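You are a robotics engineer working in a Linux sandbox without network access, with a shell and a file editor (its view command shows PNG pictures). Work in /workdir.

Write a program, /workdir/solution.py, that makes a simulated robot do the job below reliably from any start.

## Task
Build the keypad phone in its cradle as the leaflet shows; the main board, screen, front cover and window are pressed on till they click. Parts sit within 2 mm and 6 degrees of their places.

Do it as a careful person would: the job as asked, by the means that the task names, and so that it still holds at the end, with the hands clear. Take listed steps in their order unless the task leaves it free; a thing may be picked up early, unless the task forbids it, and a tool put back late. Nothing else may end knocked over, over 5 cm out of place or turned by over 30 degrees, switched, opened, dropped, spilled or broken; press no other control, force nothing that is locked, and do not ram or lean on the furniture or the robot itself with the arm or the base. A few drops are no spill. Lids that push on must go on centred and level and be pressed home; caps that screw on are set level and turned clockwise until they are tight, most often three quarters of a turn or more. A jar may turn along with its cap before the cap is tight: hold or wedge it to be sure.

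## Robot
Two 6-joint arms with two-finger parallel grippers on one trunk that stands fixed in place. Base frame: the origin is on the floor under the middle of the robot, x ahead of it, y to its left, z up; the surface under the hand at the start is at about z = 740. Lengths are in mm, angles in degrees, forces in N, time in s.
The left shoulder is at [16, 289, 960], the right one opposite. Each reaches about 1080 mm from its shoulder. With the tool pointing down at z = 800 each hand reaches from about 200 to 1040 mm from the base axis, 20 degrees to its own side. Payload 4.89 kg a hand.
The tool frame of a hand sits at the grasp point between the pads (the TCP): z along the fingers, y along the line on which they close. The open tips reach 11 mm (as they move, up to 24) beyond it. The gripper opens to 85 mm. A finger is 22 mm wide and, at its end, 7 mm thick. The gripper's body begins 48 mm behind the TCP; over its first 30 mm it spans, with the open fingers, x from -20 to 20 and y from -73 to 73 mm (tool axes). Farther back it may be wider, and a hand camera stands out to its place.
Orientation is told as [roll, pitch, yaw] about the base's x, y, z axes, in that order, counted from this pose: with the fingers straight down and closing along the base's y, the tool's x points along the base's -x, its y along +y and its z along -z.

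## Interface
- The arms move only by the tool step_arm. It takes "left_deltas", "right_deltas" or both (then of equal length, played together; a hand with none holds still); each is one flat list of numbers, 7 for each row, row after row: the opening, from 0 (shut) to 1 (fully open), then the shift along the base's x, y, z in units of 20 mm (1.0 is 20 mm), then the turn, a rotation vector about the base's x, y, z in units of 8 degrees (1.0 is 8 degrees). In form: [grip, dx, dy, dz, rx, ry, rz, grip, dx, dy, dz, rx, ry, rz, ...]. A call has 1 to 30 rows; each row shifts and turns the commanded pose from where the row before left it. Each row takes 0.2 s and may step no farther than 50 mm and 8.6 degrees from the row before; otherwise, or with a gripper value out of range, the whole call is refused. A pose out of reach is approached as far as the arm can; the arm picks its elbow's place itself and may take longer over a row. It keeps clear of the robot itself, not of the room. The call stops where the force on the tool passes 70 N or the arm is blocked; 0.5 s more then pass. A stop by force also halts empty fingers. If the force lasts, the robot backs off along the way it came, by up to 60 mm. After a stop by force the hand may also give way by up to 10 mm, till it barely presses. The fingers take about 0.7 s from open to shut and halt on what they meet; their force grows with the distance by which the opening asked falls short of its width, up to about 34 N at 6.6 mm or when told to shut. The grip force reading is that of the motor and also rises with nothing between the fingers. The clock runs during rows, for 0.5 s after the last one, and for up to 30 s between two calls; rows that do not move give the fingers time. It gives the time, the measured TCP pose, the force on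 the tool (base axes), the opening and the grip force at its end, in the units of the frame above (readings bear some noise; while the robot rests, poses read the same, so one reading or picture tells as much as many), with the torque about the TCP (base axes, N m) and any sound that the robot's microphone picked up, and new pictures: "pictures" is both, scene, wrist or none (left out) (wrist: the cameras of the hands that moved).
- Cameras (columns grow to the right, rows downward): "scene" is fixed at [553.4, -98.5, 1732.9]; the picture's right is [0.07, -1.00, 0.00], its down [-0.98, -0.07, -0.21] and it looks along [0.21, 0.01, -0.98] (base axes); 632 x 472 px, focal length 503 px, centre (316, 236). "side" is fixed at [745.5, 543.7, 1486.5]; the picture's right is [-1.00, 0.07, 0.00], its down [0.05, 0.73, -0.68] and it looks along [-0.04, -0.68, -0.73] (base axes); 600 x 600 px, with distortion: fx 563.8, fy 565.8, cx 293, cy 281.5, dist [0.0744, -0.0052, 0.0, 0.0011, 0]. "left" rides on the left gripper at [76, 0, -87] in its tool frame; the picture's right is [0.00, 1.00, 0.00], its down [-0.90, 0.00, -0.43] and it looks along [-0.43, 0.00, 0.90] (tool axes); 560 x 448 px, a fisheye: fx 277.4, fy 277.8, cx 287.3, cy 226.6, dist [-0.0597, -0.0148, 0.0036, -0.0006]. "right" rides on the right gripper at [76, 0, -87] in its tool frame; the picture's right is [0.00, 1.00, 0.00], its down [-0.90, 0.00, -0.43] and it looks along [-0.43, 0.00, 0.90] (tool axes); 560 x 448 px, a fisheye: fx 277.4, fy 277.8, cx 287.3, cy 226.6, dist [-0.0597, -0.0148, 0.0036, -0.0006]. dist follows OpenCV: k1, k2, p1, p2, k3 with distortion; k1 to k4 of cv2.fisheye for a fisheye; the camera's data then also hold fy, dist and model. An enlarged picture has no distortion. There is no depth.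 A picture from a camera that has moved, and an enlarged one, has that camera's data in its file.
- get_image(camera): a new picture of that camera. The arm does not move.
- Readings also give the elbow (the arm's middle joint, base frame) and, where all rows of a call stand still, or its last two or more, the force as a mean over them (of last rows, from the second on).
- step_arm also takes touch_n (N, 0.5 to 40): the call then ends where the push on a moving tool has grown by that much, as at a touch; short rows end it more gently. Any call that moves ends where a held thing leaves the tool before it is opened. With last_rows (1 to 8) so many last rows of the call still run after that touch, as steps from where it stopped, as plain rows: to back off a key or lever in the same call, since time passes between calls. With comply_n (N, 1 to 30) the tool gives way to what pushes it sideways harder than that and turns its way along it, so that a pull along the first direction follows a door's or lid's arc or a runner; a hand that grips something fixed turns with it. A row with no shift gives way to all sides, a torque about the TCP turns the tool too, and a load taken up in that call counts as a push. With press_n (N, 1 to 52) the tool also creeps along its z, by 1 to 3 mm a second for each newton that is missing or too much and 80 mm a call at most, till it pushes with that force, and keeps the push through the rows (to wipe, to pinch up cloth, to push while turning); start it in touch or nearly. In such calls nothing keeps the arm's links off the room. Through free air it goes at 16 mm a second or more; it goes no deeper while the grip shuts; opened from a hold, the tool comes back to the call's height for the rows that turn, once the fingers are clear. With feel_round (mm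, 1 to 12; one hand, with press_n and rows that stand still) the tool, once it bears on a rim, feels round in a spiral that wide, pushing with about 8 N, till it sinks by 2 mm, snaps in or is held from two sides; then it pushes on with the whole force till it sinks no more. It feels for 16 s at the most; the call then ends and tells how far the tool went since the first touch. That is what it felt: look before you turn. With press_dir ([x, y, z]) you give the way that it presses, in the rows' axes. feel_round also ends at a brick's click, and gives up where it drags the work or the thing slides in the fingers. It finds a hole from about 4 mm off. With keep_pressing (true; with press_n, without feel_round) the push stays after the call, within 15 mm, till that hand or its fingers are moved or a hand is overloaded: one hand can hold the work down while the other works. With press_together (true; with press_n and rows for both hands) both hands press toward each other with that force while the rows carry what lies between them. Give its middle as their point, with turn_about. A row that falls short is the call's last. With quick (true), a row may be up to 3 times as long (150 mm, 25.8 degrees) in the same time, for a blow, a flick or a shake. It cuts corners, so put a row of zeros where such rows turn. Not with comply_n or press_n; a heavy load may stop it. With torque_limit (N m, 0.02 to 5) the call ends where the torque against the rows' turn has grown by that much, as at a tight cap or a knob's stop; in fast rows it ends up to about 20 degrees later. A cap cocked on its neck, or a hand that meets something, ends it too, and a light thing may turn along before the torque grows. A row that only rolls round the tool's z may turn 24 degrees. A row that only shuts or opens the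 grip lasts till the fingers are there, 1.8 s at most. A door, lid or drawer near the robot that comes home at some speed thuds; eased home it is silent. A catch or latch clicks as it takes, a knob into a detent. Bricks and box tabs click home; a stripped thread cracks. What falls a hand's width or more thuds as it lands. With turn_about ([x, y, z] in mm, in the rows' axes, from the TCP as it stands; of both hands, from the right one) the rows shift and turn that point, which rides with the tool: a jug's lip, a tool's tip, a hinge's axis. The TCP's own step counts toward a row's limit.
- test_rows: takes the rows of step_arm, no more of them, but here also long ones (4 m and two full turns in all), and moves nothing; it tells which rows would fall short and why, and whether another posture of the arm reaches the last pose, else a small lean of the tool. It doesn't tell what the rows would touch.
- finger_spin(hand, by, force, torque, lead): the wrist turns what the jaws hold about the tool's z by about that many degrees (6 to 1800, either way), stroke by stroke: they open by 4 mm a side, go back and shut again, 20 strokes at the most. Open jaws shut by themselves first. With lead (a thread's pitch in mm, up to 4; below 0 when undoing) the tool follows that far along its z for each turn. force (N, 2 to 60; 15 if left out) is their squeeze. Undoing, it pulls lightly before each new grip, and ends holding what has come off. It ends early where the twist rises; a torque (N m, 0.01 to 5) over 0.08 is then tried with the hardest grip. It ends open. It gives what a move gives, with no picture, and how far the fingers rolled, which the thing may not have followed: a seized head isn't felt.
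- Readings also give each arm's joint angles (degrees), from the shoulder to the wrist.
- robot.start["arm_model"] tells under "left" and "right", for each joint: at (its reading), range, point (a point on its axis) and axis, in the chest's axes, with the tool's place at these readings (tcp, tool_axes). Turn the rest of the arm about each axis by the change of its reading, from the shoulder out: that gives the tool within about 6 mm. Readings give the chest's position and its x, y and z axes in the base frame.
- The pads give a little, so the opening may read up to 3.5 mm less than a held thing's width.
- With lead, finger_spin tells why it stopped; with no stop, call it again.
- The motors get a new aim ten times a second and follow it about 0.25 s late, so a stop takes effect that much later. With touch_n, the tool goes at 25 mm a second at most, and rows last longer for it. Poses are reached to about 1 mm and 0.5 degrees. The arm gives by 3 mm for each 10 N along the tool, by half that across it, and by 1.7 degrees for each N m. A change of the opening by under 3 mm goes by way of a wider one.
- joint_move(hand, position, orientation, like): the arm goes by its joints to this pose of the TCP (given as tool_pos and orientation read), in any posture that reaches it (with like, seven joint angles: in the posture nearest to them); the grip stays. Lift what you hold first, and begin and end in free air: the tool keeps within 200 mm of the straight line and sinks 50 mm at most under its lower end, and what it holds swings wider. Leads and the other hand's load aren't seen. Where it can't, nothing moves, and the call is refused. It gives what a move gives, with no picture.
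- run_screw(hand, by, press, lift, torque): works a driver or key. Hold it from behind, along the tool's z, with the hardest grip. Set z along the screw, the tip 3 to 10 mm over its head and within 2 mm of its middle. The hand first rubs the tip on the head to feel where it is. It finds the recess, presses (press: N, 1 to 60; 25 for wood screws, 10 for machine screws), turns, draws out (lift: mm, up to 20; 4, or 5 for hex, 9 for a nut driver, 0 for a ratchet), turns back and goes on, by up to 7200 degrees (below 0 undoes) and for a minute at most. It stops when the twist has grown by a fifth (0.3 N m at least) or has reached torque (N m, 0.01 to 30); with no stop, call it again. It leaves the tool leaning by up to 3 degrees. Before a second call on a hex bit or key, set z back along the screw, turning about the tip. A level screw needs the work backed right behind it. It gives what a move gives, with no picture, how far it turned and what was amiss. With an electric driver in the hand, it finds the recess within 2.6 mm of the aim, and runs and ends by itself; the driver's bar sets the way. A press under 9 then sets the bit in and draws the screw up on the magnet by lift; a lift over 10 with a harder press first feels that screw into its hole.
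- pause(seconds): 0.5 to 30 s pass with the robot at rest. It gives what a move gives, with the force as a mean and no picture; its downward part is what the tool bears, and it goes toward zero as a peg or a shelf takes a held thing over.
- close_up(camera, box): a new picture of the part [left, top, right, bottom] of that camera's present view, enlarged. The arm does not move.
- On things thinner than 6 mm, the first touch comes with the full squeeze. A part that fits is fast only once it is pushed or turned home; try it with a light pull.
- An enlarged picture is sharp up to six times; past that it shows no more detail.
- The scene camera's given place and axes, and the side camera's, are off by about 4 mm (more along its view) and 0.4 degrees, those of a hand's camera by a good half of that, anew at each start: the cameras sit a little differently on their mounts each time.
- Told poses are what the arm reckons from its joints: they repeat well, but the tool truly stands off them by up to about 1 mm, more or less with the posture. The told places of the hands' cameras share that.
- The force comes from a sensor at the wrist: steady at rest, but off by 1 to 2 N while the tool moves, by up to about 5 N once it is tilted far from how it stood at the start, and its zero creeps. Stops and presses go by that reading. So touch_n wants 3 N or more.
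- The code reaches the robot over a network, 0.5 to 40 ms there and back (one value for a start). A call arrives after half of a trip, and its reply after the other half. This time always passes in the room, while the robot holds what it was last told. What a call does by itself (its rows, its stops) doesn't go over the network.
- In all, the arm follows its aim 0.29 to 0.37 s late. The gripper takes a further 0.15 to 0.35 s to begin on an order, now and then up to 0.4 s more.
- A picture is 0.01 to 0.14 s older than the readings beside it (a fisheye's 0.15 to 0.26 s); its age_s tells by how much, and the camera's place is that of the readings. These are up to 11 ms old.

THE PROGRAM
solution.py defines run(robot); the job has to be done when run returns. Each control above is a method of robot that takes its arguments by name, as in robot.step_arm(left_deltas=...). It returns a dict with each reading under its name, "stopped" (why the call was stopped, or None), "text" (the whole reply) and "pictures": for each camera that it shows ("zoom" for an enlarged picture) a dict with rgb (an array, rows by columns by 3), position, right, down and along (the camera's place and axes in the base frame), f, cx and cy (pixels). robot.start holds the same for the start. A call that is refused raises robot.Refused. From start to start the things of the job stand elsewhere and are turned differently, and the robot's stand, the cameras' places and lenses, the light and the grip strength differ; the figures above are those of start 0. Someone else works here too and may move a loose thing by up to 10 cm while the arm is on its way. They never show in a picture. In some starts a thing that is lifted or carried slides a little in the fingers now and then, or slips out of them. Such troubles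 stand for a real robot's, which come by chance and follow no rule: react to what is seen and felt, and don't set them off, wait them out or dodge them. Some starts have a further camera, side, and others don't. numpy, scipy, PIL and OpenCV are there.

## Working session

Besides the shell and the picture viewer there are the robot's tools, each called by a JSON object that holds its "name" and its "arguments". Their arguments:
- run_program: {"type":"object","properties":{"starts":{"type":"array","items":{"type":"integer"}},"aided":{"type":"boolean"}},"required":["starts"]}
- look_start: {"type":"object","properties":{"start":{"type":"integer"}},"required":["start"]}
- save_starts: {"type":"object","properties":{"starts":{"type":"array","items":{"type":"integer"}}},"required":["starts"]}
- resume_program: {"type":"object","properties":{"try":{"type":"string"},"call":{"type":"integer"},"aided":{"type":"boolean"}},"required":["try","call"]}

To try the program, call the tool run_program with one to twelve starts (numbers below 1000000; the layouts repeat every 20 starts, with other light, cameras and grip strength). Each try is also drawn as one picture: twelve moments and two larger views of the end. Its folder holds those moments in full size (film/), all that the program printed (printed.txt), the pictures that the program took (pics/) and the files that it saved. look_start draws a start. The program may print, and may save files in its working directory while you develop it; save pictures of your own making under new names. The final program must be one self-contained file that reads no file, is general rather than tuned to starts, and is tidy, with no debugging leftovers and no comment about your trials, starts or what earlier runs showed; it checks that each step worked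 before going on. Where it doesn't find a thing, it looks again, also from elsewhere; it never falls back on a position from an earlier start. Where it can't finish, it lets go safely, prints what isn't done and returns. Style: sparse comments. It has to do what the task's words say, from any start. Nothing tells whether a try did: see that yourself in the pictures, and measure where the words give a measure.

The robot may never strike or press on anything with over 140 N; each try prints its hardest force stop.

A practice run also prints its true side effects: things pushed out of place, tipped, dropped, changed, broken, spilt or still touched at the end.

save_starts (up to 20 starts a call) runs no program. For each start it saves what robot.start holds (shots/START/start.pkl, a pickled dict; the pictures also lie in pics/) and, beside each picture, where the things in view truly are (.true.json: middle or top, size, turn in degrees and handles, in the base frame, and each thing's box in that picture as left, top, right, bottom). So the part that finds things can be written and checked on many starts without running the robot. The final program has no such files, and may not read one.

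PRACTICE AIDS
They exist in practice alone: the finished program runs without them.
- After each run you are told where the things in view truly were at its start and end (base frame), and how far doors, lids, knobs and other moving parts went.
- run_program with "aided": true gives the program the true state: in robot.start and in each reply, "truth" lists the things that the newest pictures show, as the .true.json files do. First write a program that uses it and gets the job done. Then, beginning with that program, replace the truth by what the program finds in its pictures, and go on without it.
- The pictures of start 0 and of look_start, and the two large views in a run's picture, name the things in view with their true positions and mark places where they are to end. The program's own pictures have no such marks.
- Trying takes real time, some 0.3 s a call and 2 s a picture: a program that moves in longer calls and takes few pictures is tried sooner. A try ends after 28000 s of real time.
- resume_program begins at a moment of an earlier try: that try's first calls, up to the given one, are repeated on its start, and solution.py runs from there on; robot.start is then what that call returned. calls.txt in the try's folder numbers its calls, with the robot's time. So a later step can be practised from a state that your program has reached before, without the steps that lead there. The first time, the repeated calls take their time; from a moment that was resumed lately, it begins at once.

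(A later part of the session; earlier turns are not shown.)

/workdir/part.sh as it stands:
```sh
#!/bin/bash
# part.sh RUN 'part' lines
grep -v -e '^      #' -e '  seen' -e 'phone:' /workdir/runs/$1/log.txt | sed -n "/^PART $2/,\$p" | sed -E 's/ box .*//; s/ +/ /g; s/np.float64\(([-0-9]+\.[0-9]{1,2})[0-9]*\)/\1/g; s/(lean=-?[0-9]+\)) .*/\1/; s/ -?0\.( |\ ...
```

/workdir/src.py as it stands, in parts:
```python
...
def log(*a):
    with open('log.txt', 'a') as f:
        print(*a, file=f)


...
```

{"name": "run_program", "arguments": {"starts": [41,2,5,7], "aided": true}}

```text
start 41: the program ran to its end; ended at 885 s after 436 calls; force stops 0; side effects: none; picture: runs/039_start41/film.png
truly, at the start (base frame, mm): back shell middle [634.0, -55.0, 745.0], turned -14.0 degrees; slim battery middle [799.0, 78.0, 754.0], turned -97.0 degrees; round loudspeaker middle [745.0, 124.0, 754.0], turned -97.0 degrees; vibration motor middle [740.0, 86.0, 754.0], turned -97.0 degrees; square camera middle [735.0, 46.0, 754.0], turned -97.0 degrees; torch lamp middle [695.0, 130.0, 754.0], turned -97.0 degrees; earpiece middle [690.0, 92.0, 753.0], turned -97.0 degrees; number keypad middle [845.0, -291.0, 754.0], turned -95.0 degrees; call keypad middle [912.0, -375.0, 754.0], turned -95.0 degrees; main board middle [628.0, 101.0, 752.0], turned -97.0 degrees; small screen middle [919.0, -306.0, 753.0], turned -95.0 degrees; front cover middle [730.0, -315.0, 749.0], turned -14.0 degrees; screen window middle [838.0, -358.0, 752.0], turned -95.0 degrees; fascia parts board middle [832.0, -325.0, 745.0], turned -95.0 degrees; small parts board middle [712.0, 90.0, 745.0], turned -97.0 degrees; button cap middle [638.0, 365.0, 756.0], turned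 -90.0 degrees
truly, at the end (base frame, mm): back shell middle [740.0, -90.0, 757.0], turned -90.0 degrees; slim battery middle [740.0, -68.0, 756.0], turned -90.0 degrees; round loudspeaker middle [732.0, -109.0, 756.0], turned -92.0 degrees; vibration motor middle [753.0, -109.0, 756.0], turned 89.0 degrees; square camera middle [735.0, 46.0, 754.0], turned -97.0 degrees; torch lamp middle [739.0, -127.0, 758.0], turned -91.0 degrees; earpiece middle [690.0, 92.0, 753.0], turned -97.0 degrees; number keypad middle [845.0, -291.0, 754.0], turned -95.0 degrees; call keypad middle [912.0, -375.0, 754.0], turned -95.0 degrees; main board middle [628.0, 101.0, 752.0], turned -97.0 degrees; small screen middle [919.0, -306.0, 753.0], turned -95.0 degrees; front cover middle [730.0, -315.0, 749.0], turned -14.0 degrees; screen window middle [838.0, -358.0, 752.0], turned -95.0 degrees; power bank lid middle [620.0, 590.0, 747.0], turned -90.0 degrees; button cap middle [638.0, 365.0, 756.0], turned -90.0 degrees; charging board middle [705.0, 397.0, 758.0], turned -90.0 degrees
Trouble: test drop.
Trouble: the fingers missed the back shell.
Trouble: stopped in row 19 (right hand): the held thing left the tool.
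Trouble: test drop.
Trouble: test drop.
Trouble: test drop.
Trouble: test drop.
Trouble: the torch lamp was not where it had been.
Trouble: the torch lamp was not where it had been.
Trouble: the torch lamp was not where it had been.
Trouble: the torch lamp was not where it had been.
Trouble: the torch lamp was not where it had been.
Trouble: the torch lamp was not where it had been.
Trouble: the torch lamp was not where it had been.
Trouble: the torch lamp was not where it had been.
Trouble: the torch lamp was not where it had been.
Stopped: it gave up.
Not built in: torch lamp, camera, main board, screen, microphone, earpiece, call keypad, number keypad, front cover, window.

start 2: the program ran to its end; ended at 1282 s after 615 calls; force stops 0; side effects: none; picture: runs/039_start2/film.png
truly, at the start (base frame, mm): back shell middle [542.0, -49.0, 745.0], turned -49.0 degrees; slim battery middle [677.0, 163.0, 754.0], turned -109.0 degrees; round loudspeaker middle [633.0, 219.0, 754.0], turned -109.0 degrees; vibration motor middle [621.0, 183.0, 754.0], turned -109.0 degrees; square camera middle [607.0, 145.0, 754.0], turned -109.0 degrees; torch lamp middle [586.0, 235.0, 754.0], turned -109.0 degrees; earpiece middle [573.0, 200.0, 753.0], turned -109.0 degrees; microphone middle [560.0, 162.0, 753.0], turned -109.0 degrees; number keypad middle [617.0, -205.0, 754.0], turned -88.0 degrees; call keypad middle [694.0, -281.0, 754.0], turned -88.0 degrees; main board middle [514.0, 220.0, 752.0], turned -109.0 degrees; small screen middle [692.0, -211.0, 753.0], turned -88.0 degrees; front cover middle [506.0, -259.0, 749.0], turned -150.0 degrees; screen window middle [618.0, -273.0, 752.0], turned -88.0 degrees; torch plate middle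 [680.0, 373.0, 753.0], turned -90.0 degrees; charge display middle [605.0, 385.0, 754.0], turned -90.0 degrees
truly, at the end (base frame, mm): back shell middle [640.0, -40.0, 757.0], turned -90.0 degrees; slim battery middle [640.0, -17.0, 756.0], turned -90.0 degrees; round loudspeaker middle [632.0, -58.0, 756.0], turned -104.0 degrees; vibration motor middle [653.0, -58.0, 756.0], turned -89.0 degrees; square camera middle [656.0, -74.0, 756.0], turned -180.0 degrees; torch lamp middle [641.0, -90.0, 756.0], turned -89.0 degrees; earpiece middle [573.0, 200.0, 753.0], turned -109.0 degrees; microphone middle [560.0, 162.0, 753.0], turned -109.0 degrees; number keypad middle [617.0, -205.0, 754.0], turned -88.0 degrees; call keypad middle [694.0, -281.0, 754.0], turned -88.0 degrees; main board middle [514.0, 220.0, 752.0], turned -109.0 degrees; small screen middle [692.0, -211.0, 753.0], turned -88.0 degrees; front cover middle [506.0, -259.0, 749.0], turned -150.0 degrees; screen window middle [618.0, -273.0, 752.0], turned -88.0 degrees; button cap middle [538.0, 415.0, 756.0], turned -90.0 degrees; charging board middle [605.0, 447.0, 758.0], turned -90.0 degrees
Trouble: test drop.
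Trouble: the fingers missed the back shell.
Trouble: the back shell was not where it had been.
Trouble: the fingers missed the back shell.
Trouble: the fingers missed the back shell.
Trouble: test drop.
Trouble: test drop.
Trouble: test drop.
Trouble: test drop.
Trouble: the torch lamp was not where it had been.
Trouble: the fingers felt nothing.
Trouble: the fingers felt nothing.
Trouble: the fingers felt nothing.
Trouble: test drop.
Trouble: the fingers missed the camera.
Trouble: the fingers missed the camera.
Trouble: the fingers missed the camera.
Trouble: the fingers missed the camera.
Trouble: the fingers missed the camera.
Trouble: the fingers missed the camera.
Trouble: the fingers missed the camera.
Trouble: the right arm fell short.
Trouble: the fingers missed the camera.
Stopped: it gave up.
Not built in: camera, main board, screen, microphone, earpiece, call keypad, number keypad, front cover, window.

start 5: the program ran to its end; ended at 1029 s after 508 calls; force stops 0; side effects: none; picture: runs/039_start5/film.png
truly, at the start (base frame, mm): back shell middle [528.0, -116.0, 745.0], turned -150.0 degrees; slim battery middle [732.0, 214.0, 754.0], turned -81.0 degrees; round loudspeaker middle [667.0, 243.0, 754.0], turned -81.0 degrees; vibration motor middle [673.0, 205.0, 754.0], turned -81.0 degrees; square camera middle [679.0, 166.0, 754.0], turned -81.0 degrees; torch lamp middle [618.0, 235.0, 754.0], turned -81.0 degrees; earpiece middle [624.0, 198.0, 753.0], turned -81.0 degrees; microphone middle [629.0, 158.0, 753.0], turned -81.0 degrees; number keypad middle [681.0, -250.0, 754.0], turned -91.0 degrees; call keypad middle [754.0, -330.0, 754.0], turned -91.0 degrees; main board middle [561.0, 189.0, 752.0], turned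 -81.0 degrees; small screen middle [756.0, -260.0, 753.0], turned -91.0 degrees; front cover middle [598.0, -284.0, 749.0], turned -91.0 degrees; screen window middle [679.0, -318.0, 752.0], turned -91.0 degrees; small parts board middle [645.0, 201.0, 745.0], turned -81.0 degrees; fascia parts board middle [670.0, -286.0, 745.0], turned -91.0 degrees
truly, at the end (base frame, mm): back shell middle [690.0, -40.0, 757.0], turned -90.0 degrees; slim battery middle [690.0, -18.0, 756.0], turned -90.0 degrees; round loudspeaker middle [682.0, -59.0, 756.0], turned -84.0 degrees; vibration motor middle [703.0, -59.0, 756.0], turned 90.0 degrees; square camera middle [703.0, -75.0, 756.0], turned -180.0 degrees; torch lamp middle [690.0, -90.0, 756.0], turned -90.0 degrees; earpiece middle [624.0, 198.0, 753.0], turned -81.0 degrees; microphone middle [630.0, 158.0, 753.0], turned -81.0 degrees; number keypad middle [681.0, -250.0, 754.0], turned -91.0 degrees; call keypad middle [754.0, -330.0, 754.0], turned -91.0 degrees; main board middle [561.0, 189.0, 752.0], turned -81.0 degrees; small screen middle [756.0, -260.0, 753.0], turned -91.0 degrees; front cover middle [598.0, -284.0, 749.0], turned -91.0 degrees; screen window middle [679.0, -318.0, 752.0], turned -91.0 degrees; button cap middle [588.0, 415.0, 756.0], turned -90.0 degrees; power bank lid middle [570.0, 640.0, 747.0], turned -90.0 degrees
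Trouble: test drop.
Trouble: test drop.
Trouble: test drop.
Trouble: test drop.
Trouble: test drop.
Trouble: test drop.
Trouble: the right arm fell short.
Trouble: the right arm fell short.
Trouble: the fingers missed the camera.
Trouble: the fingers missed the camera.
Trouble: the right arm fell short.
Trouble: the fingers missed the camera.
Trouble: the fingers missed the camera.
Trouble: the right arm fell short.
Trouble: the fingers missed the camera.
Stopped: it gave up.
Not built in: camera, main board, screen, microphone, earpiece, call keypad, number keypad, front cover, window.

start 7: the program ran to its end; ended at 1052 s after 588 calls; force stops 0; side effects: none; picture: runs/039_start7/film.png
truly, at the start (base frame, mm): back shell middle [618.0, -103.0, 745.0], turned 129.0 degrees; slim battery middle [739.0, 119.0, 754.0], turned -82.0 degrees; round loudspeaker middle [674.0, 148.0, 754.0], turned -82.0 degrees; vibration motor middle [679.0, 111.0, 754.0], turned -82.0 degrees; square camera middle [685.0, 71.0, 754.0], turned -82.0 degrees; torch lamp middle [625.0, 141.0, 754.0], turned -82.0 degrees; earpiece middle [630.0, 104.0, 753.0], turned -82.0 degrees; microphone middle [635.0, 64.0, 753.0], turned -82.0 degrees; number keypad middle [744.0, -293.0, 754.0], turned -108.0 degrees; call keypad middle [791.0, -391.0, 754.0], turned -108.0 degrees; main board middle [567.0, 95.0, 752.0], turned -82.0 degrees; small screen middle [813.0, -325.0, 753.0], turned -108.0 degrees; front cover middle [655.0, -302.0, 749.0], turned -108.0 degrees; screen window middle [723.0, -358.0, 752.0], turned -108.0 degrees; small parts board middle [652.0, 107.0, 745.0], turned -82.0 degrees; fascia parts board middle [723.0, -324.0, 745.0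], turned -108.0 degrees
truly, at the end (base frame, mm): back shell middle [740.0, -90.0, 757.0], turned -90.0 degrees; slim battery middle [741.0, -68.0, 756.0], turned -90.0 degrees; round loudspeaker middle [689.0, 25.0, 743.0], turned -97.0 degrees; vibration motor middle [753.0, -109.0, 756.0], turned -89.0 degrees; square camera middle [685.0, 71.0, 754.0], turned -82.0 degrees; torch lamp middle [625.0, 141.0, 754.0], turned -82.0 degrees; earpiece middle [630.0, 104.0, 753.0], turned -82.0 degrees; microphone middle [635.0, 64.0, 753.0], turned -82.0 degrees; number keypad middle [744.0, -293.0, 754.0], turned -108.0 degrees; call keypad middle [791.0, -391.0, 754.0], turned -108.0 degrees; main board middle [567.0, 95.0, 752.0], turned -82.0 degrees; small screen middle [813.0, -325.0, 753.0], turned -108.0 degrees; front cover middle [655.0, -302.0, 749.0], turned -108.0 degrees; screen window middle [723.0, -358.0, 752.0], turned -108.0 degrees; power bank lid middle [620.0, 590.0, 747.0], turned -90.0 degrees; button cap middle [638.0, 365.0, 756.0], turned -90.0 degrees
Trouble: test drop.
Trouble: the fingers missed the back shell.
Trouble: stopped in row 19 (right hand): the held thing left the tool.
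Trouble: stopped in row 6 (left hand): the held thing left the tool.
Trouble: test drop.
Trouble: test drop.
Trouble: the loudspeaker was not where it had been.
Trouble: the loudspeaker was not where it had been.
Trouble: the loudspeaker was not where it had been.
Trouble: the loudspeaker was not where it had been.
Trouble: the loudspeaker was not where it had been.
Trouble: the loudspeaker was not where it had been.
Trouble: the loudspeaker was not where it had been.
Trouble: the loudspeaker was not where it had been.
Trouble: the loudspeaker was not where it had been.
Stopped: it gave up.
Not built in: loudspeaker, torch lamp, camera, main board, screen, microphone, earpiece, call keypad, number keypad, front cover, window.
```

```bash
cd /workdir; cat > after.sh <<'EOF'
#!/bin/bash
# after.sh RUN 'part' lines: log from the test drop of that part
grep -v -e '^      #' -e '  seen' -e 'phone:' -e '^PART' /workdir/runs/$1/log.txt | sed -n "/LET GO $2/,\$p" | sed -E 's/ box .*//; s/ +/ /g; s/np.float64\(([-0-9]+\.[0-9]{1,2})[0-9]*\)/\1/g; s/(lean=-?[0-9]+\)) .*/\1/; s/ -?0\.( |\])/ 0\1/g; s/array//g; s/(\.[0-9])[0-9]+( |\]|,)/\1\2/g; s/ moved \[[^]]*\]//' | cut -c1-120 | tr '\n' '|' | sed 's/| \[picture \([0-9]*\)[^|]*/ <\1>/g' | tr '|' '\n' | sed -E 's/(<[0-9]+>)( <[0-9]+>)+( <[0-9]+>)/\1..\3/' | head -${3:-30}
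EOF
chmod +x after.sh; ./after.sh 039_start41 torch 12; echo; ./after.sh 039_start2 torch 22; echo;  ./after.sh 039_start2 camera 22; echo; ./after.sh 039_start5 camera 16; echo; ./part.sh 039_start7 louds 16 | tail -n +5
```

```text
 LET GO torch lamp 10 mm before the seat
TROUBLE test drop <85>
 changes [([ 741.0, -126.8 , 753.8]), ([ 752.0, -108.7, 753.8]), ([ 759.0, -110.2, 753.8])]
 seek torch lamp 0.7 [ 750.4 -108.6 759.0 179.9 0 0. ] 4 <86>
 locate torch lamp 0.1 [ 752.9 -105.2 767.4 179.4 0 -0. ] (6.1, 13, 4.7) <87>
 changes [([ 741.4, -127.2, 753.8])] <88>.. <92>
 seek torch lamp 0.7 [924.7 -56.2 748.2 100.1 0 -0. ] 7
TROUBLE the torch lamp was not where it had been <93>
 locate torch lamp 0.1 [920.3 -48.8 742.4 -73.5 0 -0. ]  <94>
 seek torch lamp 0.8 [939.4 -47.9 750.2 -84.9 0 0. ] 2
TROUBLE the torch lamp was not where it had been <95>
 locate torch lamp 0.0 [939.4 -47.9 750.2 -84.9 0 0. ]  <96>.. <99>

 LET GO torch lamp 27 mm before the seat
TROUBLE test drop <96>
 changes [([633.8, -47.8, 754.1])]
 seek torch lamp 0.7 [633.2 -47.8 751.6 -89.9 0 -0. ] 2 <97>
 locate torch lamp 0.8 [632.1 -47.1 750.2 -89.7 0 0. ] (6.1, 13, 4.7)
 felt 6.5 pose [630.8 -46.9 756.8 -89.5 0 0. ] 0.82
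 grip Grip(turn=90, shift=0, width=6.1, tips=1.5, lean=0) <98> <99>
 open fingers 0.8 [ 0.1 0.0 -25.9 -88.2 -0.1 0.1 ]  <100>
 locate torch lamp 0.8 [ 538.2 -120.1 744.4 -104.7 0 0. ] (4.7, 13, 6.1)
 felt -5.1 pose [ 539.9 -120.5 739.3 -104.5 0 -0. ] 0.62 <101>
 open fingers 0.7 [ 11. 0.2 -25.0 0.0 -58.1 -0.0] grounded <102>
 locate torch lamp 0.4 [ 543.3 -110.5 739.8 -123.2 0 -0. ] (6.1, 13, 4.7) <103>
 changes [([624.6, -7.5, 754.1]), ([624.6 , 5.4, 754.1]), ([624.7, -25.5, 754.1])] <104>
 seek torch lamp 0.7 [ 538.3 -110.7 749.0 -105.8 0 -0. ] 5
TROUBLE the torch lamp was not where it had been <105>
 locate torch lamp 0.8 [ 538.4 -109.1 756.0 -106.8 0 0. ] (4.7, 13, 6.1)
TROUBLE the fingers felt nothing <106>
 locate torch lamp 0.8 [ 538.6 -108.9 756.1 -106.9 0 -0. ] (4.7, 13, 6.1)
TROUBLE the fingers felt nothing <107>
 locate torch lamp 0.8 [ 538.5 -108.8 755.8 -106.7 0 -0. ] (4.7, 13, 6.1)
TROUBLE the fingers felt nothing <108>
 locate torch lamp 0.8 [ 542.1 -110.0 745.8 -106.6 0 0. ] (4.7, 13, 6.1)

 LET GO camera 12 mm before the seat
TROUBLE test drop <121>
 changes [([655.0, -75.3, 754.1]), ([660.4, -15.2, 754.1]), ([660.0, -59.0, 754.1])]
 seek camera 0.8 [658.8 -76.8 745.3 -8.3 0 0. ] 4 <122>
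 locate camera 0.9 [652.1 -77.6 747.0 172.7 0 0. ] (11, 11, 5)
 felt 8.3 pose [653.1 -75.9 755.4 171.8 0 0. ] 0.68
 grip Grip(turn=90, shift=0, width=11, tips=2.0, lean=32) <123> <124>
 open fingers 0.4 [-12.0 0.8 -25.9 89.5 0.1 31.8 ] 
TROUBLE the fingers missed the camera <125>
 locate camera 0.8 [654.1 -74.5 754.3 175.2 0 0. ] (11, 11, 5)
 felt -1.0 pose [654.0 -74.8 753.3 175.3 0 0. ] 0.95
 grip Grip(turn=90, shift=0, width=11, tips=4.1, lean=32) <126> <127>
 open fingers 0.8 [-12.9 0.5 -27.8 89.9 0.1 31.9 ] 
TROUBLE the fingers missed the camera <128>
 locate camera 0.9 [654.2 -74.6 754. -5.0 0 -0. ] (11, 11, 5)
 felt -0.5 pose [654.1 -74.8 753.4 -5.0 0 -0. ] 1.0
 grip Grip(turn=0, shift=0, width=11, tips=5.3, lean=32) <129> <130>
 open fingers 0.8 [-13.6 0.5 -28.9 -0.3 32.1 -0.1 ] 
TROUBLE the fingers missed the camera <131>
 locate camera 0.9 [654.3 -74.8 754. -94.9 0 -0. ] (11, 11, 5)
 felt -0.6 pose [654.2 -75.0 753.3 -94.9 0 -0. ] 0.98
 grip Grip(turn=0, shift=0, width=11, tips=4.1, lean=32) <132> <133>

 LET GO camera 24 mm before the seat
TROUBLE test drop <105>
 changes [([705.0, -73.9, 754.4])] <106>.. <114>
 seek camera 0.6 [703.9 -75.0 752.2 -91.0 0 0. ] 11 <115>
 locate camera 0.9 [ 702.9 -75.0 754.1 -179.7 0 0. ] (11, 11, 5)
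TROUBLE the right arm fell short <116>
 locate camera 0.8 [ 702.9 -74.7 754.3 -179.6 0 0. ] (11, 11, 5)
TROUBLE the right arm fell short <117>
 locate camera 0.8 [702.8 -74.7 754.5 0.2 0 -0. ] (11, 11, 5)
 felt -0.8 pose [702.9 -75.0 753.7 0.3 0 -0. ] 0.95
 grip Grip(turn=90, shift=0, width=11, tips=4.1, lean=32) <118> <119>
 open fingers 0.9 [ 12.9 0.6 -27.7 90.3 -0.2 -32.1 ] 
TROUBLE the fingers missed the camera <120>
 locate camera 0.8 [702.5 -74.7 754.4 -89.7 0 0. ] (11, 11, 5)
 felt -0.7 pose [702.5 -75. 753.7 -89.5 0 0. ] 0.92
 grip Grip(turn=0, shift=0, width=11, tips=4.1, lean=32) <121> <122>

 grip Grip(turn=0, shift=0, width=18.1, tips=-0.3, lean=0) <61>
 open fingers 0.95 [ 0.29 0.01 -23.89 0.12 0.1 0 ]  <62>
 LET GO loudspeaker 144 mm before the seat
TROUBLE test drop <63>
 changes [] <64> <65> <66> <67> <68> <69> <70> <71> <72>
 seek loudspeaker 0.39 [688.94 25.47 743.68 -90.5 0 -0. ] 10 <73> <74> <75> <76> <77> <78> <79> <80>
PART loudspeaker <81>
 locate loudspeaker 0.17 [674.57 145.62 738.49 -90. 0 0. ] moved [ 3.33 0.04 -8.34 -0.5 ]  <82> <83> <84> <85> <86> <87> <88> <89> <90>
 seek loudspeaker 0.38 [688.55 25.21 743.47 -90. 0 -0. ] 10 <91> <92> <93> <94> <95> <96> <97> <98>
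TROUBLE the loudspeaker was not where it had been
PART loudspeaker <99>
 locate loudspeaker 0.12 [673.9 147.57 747.32 -90.5 0 0. ] moved [ 1.36 -1.3 0.55 -1. ]  <100> <101> <102> <103> <104> <105> <106> <107> <108>
```

```bash
cd /workdir; wc -l parts/*; cat parts/a_geom.py parts/b_parts.py
```

```text
   95 parts/a_geom.py
  164 parts/b_parts.py
  259 parts/c_vision.py
  208 parts/d_arm.py
  568 parts/e_job.py
 1294 total
"""Builds the keypad phone in its cradle, guided by the hand cameras and by touch."""
from contextlib import suppress
from dataclasses import dataclass
from operator import itemgetter
from typing import NamedTuple

import cv2
import numpy as np
from scipy.spatial.transform import Rotation
import pickle, time  #DEV

TABLE = 740.0
CAMERA = np.array([-76.0, 0.0, 87.0])  # in the hand frame: z up, y along the closing line

first = itemgetter(0)


# ---------------------------------------------------------------- geometry

def frame(x=0.0, y=0.0, z=0.0, yaw=0.0, pitch=0.0, roll=0.0):
    pose = np.eye(4)
    pose[:3, :3] = Rotation.from_euler('xyz', [roll, pitch, yaw], degrees=True).as_matrix()
    pose[:3, 3] = x, y, z
    return pose


def apply(pose, points):
    return np.asarray(points, float) @ pose[:3, :3].T + pose[:3, 3]


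def between(a, b):
    return np.linalg.inv(a) @ b


def yaw_of(pose):
    return np.degrees(np.arctan2(pose[1, 0], pose[0, 0]))


def tilt_of(pose):
    return np.degrees(np.arccos(min(1.0, pose[2, 2])))


def level(pose):
    return frame(*pose[:3, 3], yaw_of(pose))


def raised(pose, height):
    return frame(z=height) @ pose


def wrap(angle, period=360.0):
    return (angle + period / 2) % period - period / 2


def tip_length(width):
    """How far the fingertips reach below the TCP at this opening."""
    return np.sqrt(57.2 ** 2 - (width / 2 - 5.5) ** 2) - 32.95


# An edge point is x, y, z, its outward normal, facing and contrast. Facing 1 counts only where
# the normal points to the camera, -1 where it points away. Contrast 1 is brighter inside.

def rect(x, y, z, length, width, radius=0.0, facing=0, contrast=0, sides='xXyY', step=None):
    step = step or np.clip(np.sqrt(length * width) / 9, 1.0, 4.0)
    points = []
    for side in sides:
        nx, ny = {'x': (-1, 0), 'X': (1, 0), 'y': (0, -1), 'Y': (0, 1)}[side]
        half = (width if nx else length) / 2 - max(radius, 0.4)
        count = max(1, round(2 * half / step))
        for t in ((np.arange(count) + 0.5) / count * 2 - 1) * half:
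            points.append([nx * length / 2 + abs(ny) * t, ny * width / 2 + abs(nx) * t, nx, ny])
    count = int(radius * 1.6 / step) if len(sides) == 4 else 0
    for angle in (np.arange(4 * count) + 0.5) * np.pi / 2 / max(count, 1):
        c, s = np.cos(angle), np.sin(angle)
        points.append([np.sign(c) * (length / 2 - radius) + radius * c,
                       np.sign(s) * (width / 2 - radius) + radius * s, c, s])
    return np.array([[x + u, y + v, z, nx, ny, facing, contrast] for u, v, nx, ny in points])


def disc(x, y, z, radius, count, facing=0, contrast=0):
    angles = np.arange(count) * 2 * np.pi / count
    return np.array([[x + radius * c, y + radius * s, z, c, s, facing, contrast]
                     for c, s in zip(np.cos(angles), np.sin(angles))])


def slab(x, y, z, length, width):
    """Points all over a level rectangle."""
    xs, ys = (np.linspace(-side / 2, side / 2, int(side / 2) + 2) for side in (length, width))
    return np.array([(x + u, y + v, z) for u in xs for v in ys])


def block(length, width, height, radius):
    return [rect(0, 0, height, length, width, radius), rect(0, 0, 0, length, width, radius, facing=1)]


# ---------------------------------------------------------------- the parts

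THIRDS = (-1, 0, 1)


@dataclass(eq=False)
class Part:
    """Measures are in the part's frame: x to the phone's top end, z up from its underside.

    A part and its tumbled forms count as the same key.
    """
    name: str
    size: tuple
    outline: list         # edges that show from afar
    detail: list          # edges that show from close by
    colours: list         # x, y, z and colour of patches that tell it from other things
    host: object = None   # the part that it sits on, at seat
    seat: tuple = (0, 0, 0)
    grip: tuple = (0, 0)  # width between the fingers, height of their tips
    rim: float = None     # the thickness of its edge, where that is less than its height
    turn: float = 0       # 0: the fingers close along y, 90: along x
    shift: float = 0      # along x, from its middle to that of the fingers
    hover: float = 8      # height over the seat at which it is lined up
    drop: float = 0.5     # height at which it is let go, before the fingers meet a rim
    period: float = 360   # it looks the same after this turn
    feel: tuple = None    # a flat spot at which to feel its height
    press: tuple = None   # where the fingertips press it home
    clicks: bool = False
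    relief: list = None   # points on its top, where that is not flat
    body: str = None      # the colour of a block that can tumble; its last outline marks its top

    def __post_init__(self):
        self.place = self.host.place @ frame(*self.seat) if self.host else np.eye(4)  # in the finished phone
        self.mark = self.outline[-1]
        self.edges = np.concatenate(self.outline + self.detail)
        self.outline = np.concatenate(self.outline)
        self.radius = np.hypot(*self.size[:2]) / 2
        self.small = self.radius < 15
        self.turning = 0.02 if self.period < 5 else 3.0  # how far a fit may turn it
        self.flat = (2, 2, 0.002, self.turning, 0.01, 0.01)  # the spread of a fit at a known height
        self.rim = self.rim or self.size[2]
        self.feel = self.feel or (0, 0, self.size[2])
        self.press = self.press or (self.feel[0] + self.shift, *self.feel[1:])
        self.relief = np.concatenate(self.relief or [slab(0, 0, self.size[2], *self.size[:2])])
        x, y, z = self.size
        self.tumbled = [self.plain(*size) for size in ((x, z, y) if x >= y else (z, y, x), self.size) if self.body]

    def __eq__(self, other):
        return self.name == other.name

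    def __hash__(self):
        return hash(self.name)

    def plain(self, x, y, z):
        """The part as it shows on its side or face down."""
        patches = [(x * i / 4, y * j / 4, z, self.body) for i in THIRDS for j in THIRDS]
        return Part(self.name, (x, y, z), block(x, y, z, 0.7), [], patches, grip=(min(x, y), max(z - 3.4, -0.3)),
                    turn=90 * (x < y), period=180)

    def apart(self, a, b):
        """How far its corners lie apart, seen from above, in two poses."""
        off = between(a, b)
        return np.hypot(*off[:2, 3]) + self.radius * np.radians(abs(wrap(yaw_of(off), self.period)))

    def box(self, pose, margin=0.6):
        x, y, z = self.size
        return pose, (-x / 2 - margin, -y / 2 - margin, 0), (x / 2 + margin, y / 2 + margin, z)

    def surround(self, pose, margin):
        return apply(pose, rect(0, 0, self.size[2] / 2, *np.add(self.size[:2], 2 * margin), step=4)[:, :3])

    def covers(self, pose, point, margin=0.0):
        return (np.abs(apply(np.linalg.inv(pose), point)[:2]) < np.array(self.size[:2]) / 2 + margin).all()


CRADLE = Part(
    'cradle', (156, 76, 0), [rect(0, 0, 0, 156, 76, 5.2)],
    [disc(x, 0, 1.5, 3.4, 10) for x in (-71.1, 71.1)],
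    [(x, y, 0, 'tan') for x in (-66, 0, 66) for y in (-31, 31)], period=180)
SHELL = Part(
    'back shell', (118, 50, 5.7),
    [rect(0, 0, 4.2, 118.4, 50.25, 8.1), disc(38.7, 0, 1.5, 3, 14, contrast=-1), disc(19.1, -8, 3.9, 9.35, 20)],
    [rect(0, 0, 5.7, 111.6, 43.5, 4.8), rect(0, 0, 5.7, 114, 45.8, 6), disc(19.1, -8, 3.9, 10.5, 20),
     *[disc(19.1 + 4 * i, 4 * j - 8, 1.5, 0.65, 4, contrast=-1) for i in THIRDS for j in THIRDS],
     *[disc(52.1 * i, 15.1 * i, 6.8, 2.35, 10) for i in (-1, 1)]],
    [(-35, 0, 1.5, 'blue'), (-10, 0, 1.5, 'blue'), (38, 13, 1.5, 'blue'), (38, -13, 1.5, 'blue')],
    CRADLE, grip=(50, 1.3), feel=(-12, 0, 1.5),
    relief=[slab(0, 0, 3, 124, 56), slab(0, 0, 4, 118, 50), rect(0, 0, 5.7, 113, 45, 5.5, step=1.5)[:, :3],
            *[slab(51.8 * i, 15 * j, 11 if i != j else 7.1, 3, 3) for i in (-1, 1) for j in (-1, 1)]])
BATTERY = Part(
    'battery', (53, 34, 5),
    [*block(53, 34, 5, 1), rect(23.04, 0, 5, 6, 32.5, contrast=-1, sides='x', step=2)],
    [rect(23.04, 0, 5, 6, 32.5, contrast=-1, sides='XyY', step=1.5)],
    [(0, 14.5, 5, 'yellow'), (0, -14.5, 5, 'yellow'), (23, 11, 5, 'black'), (23, -11, 5, 'black'),
     (23, 0, 5, 'gold')],
    SHELL, (-21.9, 0, 1.5), (34, 1.8), drop=2.7)
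MOTOR = Part(
    'vibration motor', (14, 7, 4.76), [*block(14, 7, 4.76, 1.1), rect(0, 0, 4.76, 9.13, 4.16)], [],
    [(5.8, 0, 4.76, 'red'), (-5.8, 0, 4.76, 'red'), (0, 0, 4.76, 'dull')],
    SHELL, (19, 13, 1.5), (7, 2.0), drop=1.6, period=180, body='red')
SPEAKER = Part(
    'loudspeaker', (18.1, 18.1, 4.7),
    [disc(0, 0, 2.86, 9.05, 28), disc(0, 0, 0, 9.05, 28, facing=1), disc(0, 0, 4.7, 5.65, 24, contrast=1)], [],
    [(7.6, 0, 2.9, 'black'), (-7.6, 0, 2.9, 'black'), (0, 7.6, 2.9, 'black'), (0, -7.6, 2.9, 'black'),
     (0, 0, 4.7, 'grey')],
    SHELL, (19, -8, 1.5), (18.1, -0.3), rim=2.9, drop=4.5, period=1)
TORCH = Part(
    'torch lamp', (6.1, 13, 4.7), [*block(6.1, 13, 4.7, 1), disc(0, 0, 4.7, 2.09, 12)], [],
    [(0, 0, 4.7, 'yellow'), (0, 4.5, 4.7, 'grey'), (0, -4.5, 4.7, 'grey')],
    SHELL, (51, 0, 1.5), (6.1, 1.9), turn=90, drop=1.7, period=180, body='grey')
LENS = Part(
    'camera', (11, 11, 5), [*block(11, 11, 5, 0.66), rect(0, 0, 5, 7.15, 7.15)], [],
    [(x, y, 5, 'gold') for x in (-2, 2) for y in (-2, 2)],
    SHELL, (38.7, 0, 1.5), (11, 2.2), shift=-1.7, drop=2.4, period=90, body='dull')
BOARD = Part(
    'main board', (112, 45, 2.9),
    [rect(0, 0, 1.2, 112, 45, 5.7),
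     *[disc(x, 12.04 * j, 1.2, 2.52, 6, contrast=1) for x in (-43.14, -35.62, -28.1, -20.58, -7.53) for j in THIRDS]],
    [disc(51.77 * i, -15 * i, 1.2, 1.57, 8) for i in (-1, 1)],
    [(52, 11, 1.2, 'green'), (-31.9, 6, 1.2, 'green'), (-31.9, -6, 1.2, 'green'), (-28.1, 0, 1.2, 'yellow')],
    SHELL, (0, 0, 7.3), (45, -3.2), rim=1.2, drop=2, feel=(18, 0, 1.2), clicks=True)
SCREEN = Part(
    'screen', (46, 36, 3.2),
    [*block(46, 36, 3.2, 0.6), rect(2.49, 0, 3.2, 37.47, 32.36), rect(-20.31, 0, 3.2, 5.29, 22.3, step=2)], [],
    [(-20.3, 6, 3.2, 'orange'), (-20.3, -6, 3.2, 'orange')],
    BOARD, (24.2, 0, 1.2), (36, 0), drop=2, clicks=True)
MIC = Part(
    'microphone', (5.08, 12, 3), [*block(5.08, 12, 3, 1.6), disc(0, 0, 3, 1.54, 12, contrast=-1)], [],
    [(0, 3.8, 3, 'orange'), (0, -3.8, 3, 'orange'), (0, 0, 3, 'black')],
    BOARD, (-52.4, -4, 1.2), (5.08, 0.1), turn=90, drop=1.1, period=180, body='orange')
EARPIECE = Part(
    'earpiece', (5.67, 14.1, 2.75), [*block(5.67, 14.1, 2.75, 1.6), rect(0, 0, 2.75, 2.97, 10.2, contrast=1)], [],
    [(0, 6.1, 2.75, 'black'), (0, -6.1, 2.75, 'black'), (0, 0, 2.75, 'dull')],
    BOARD, (52.3, 0.1, 1.2), (14.1, -0.1), shift=7.3, drop=1.9, period=180, body='coal')
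CALL_KEYS = Part(
    'call keypad', (13, 40, 5.56),
    [*block(13, 40, 2.7, 1.6), disc(0, 0, 5.56, 3.03, 14, contrast=-1),
     *[rect(0, 12.6 * j, 5.56, 10.15, 10.93 if j else 13.14, 3, step=1.7) for j in THIRDS]], [],
    [(0, 12.6, 5.56, 'green'), (0, -12.6, 5.56, 'red'), (0, 0, 5.56, 'black')],
    BOARD, (-7.3, 0, 1.2), (40, -0.4), rim=2.7, shift=-3, drop=2.4)
NUMBER_KEYS = Part(
    'number keypad', (31.7, 39.9, 5.45),
    [*block(31.7, 39.9, 2.65, 1.6),
     *[rect(0.62 + 7.33 * (i - 1.5), 12 * j, 5.45, 6.96, 11.62, 1.5, contrast=1, step=3)
       for i in range(4) for j in THIRDS]], [],
    [(x, y, 5.45, 'grey') for x in (-10, 11) for y in (-15.5, 15.5)],
    BOARD, (-31.7, 0, 1.2), (39.9, -0.4), rim=2.7, drop=2.4)
COVER = Part(
    'front cover', (118, 50, 9.2),
    [rect(0, 0, 9.2, 118, 50, 8.1), rect(-24.33, 0, 9.2, 44.6, 37, 1), rect(25.93, 0, 9.2, 37, 31.9, 1),
     rect(53.04, 0, 9.2, 1.7, 12.2, contrast=-1, step=1.5)],
    [rect(0, 0, 0, 118, 50, 8.1, facing=1)],
    [(-53, 10, 9.2, 'red'), (-53, -10, 9.2, 'red'), (53, 14, 9.2, 'red'), (53, -14, 9.2, 'red')],
    SHELL, (0, 0, 4.2), (50, 3.5), hover=13, feel=(-24, 21.7, 9.2), press=(11.5, 0, 9.9), clicks=True)
WINDOW = Part(
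    'window', (46, 40, 1.5),
    [rect(0, 0, 0, 46, 40, contrast=-1), rect(0, 0, 0, 38.5, 32.44, contrast=1)], [],
    [(21.1, 0, 1.5, 'black'), (-21.1, 0, 1.5, 'black'), (0, 18.1, 1.5, 'black'), (0, -18.1, 1.5, 'black')],
    COVER, (25.8, 0, 9.2), (40, -2.1), drop=3, period=180, clicks=True)

ORDER = [SHELL, BATTERY, MOTOR, SPEAKER, TORCH, LENS, BOARD, SCREEN, MIC, EARPIECE, CALL_KEYS, NUMBER_KEYS,
         COVER, WINDOW]
```

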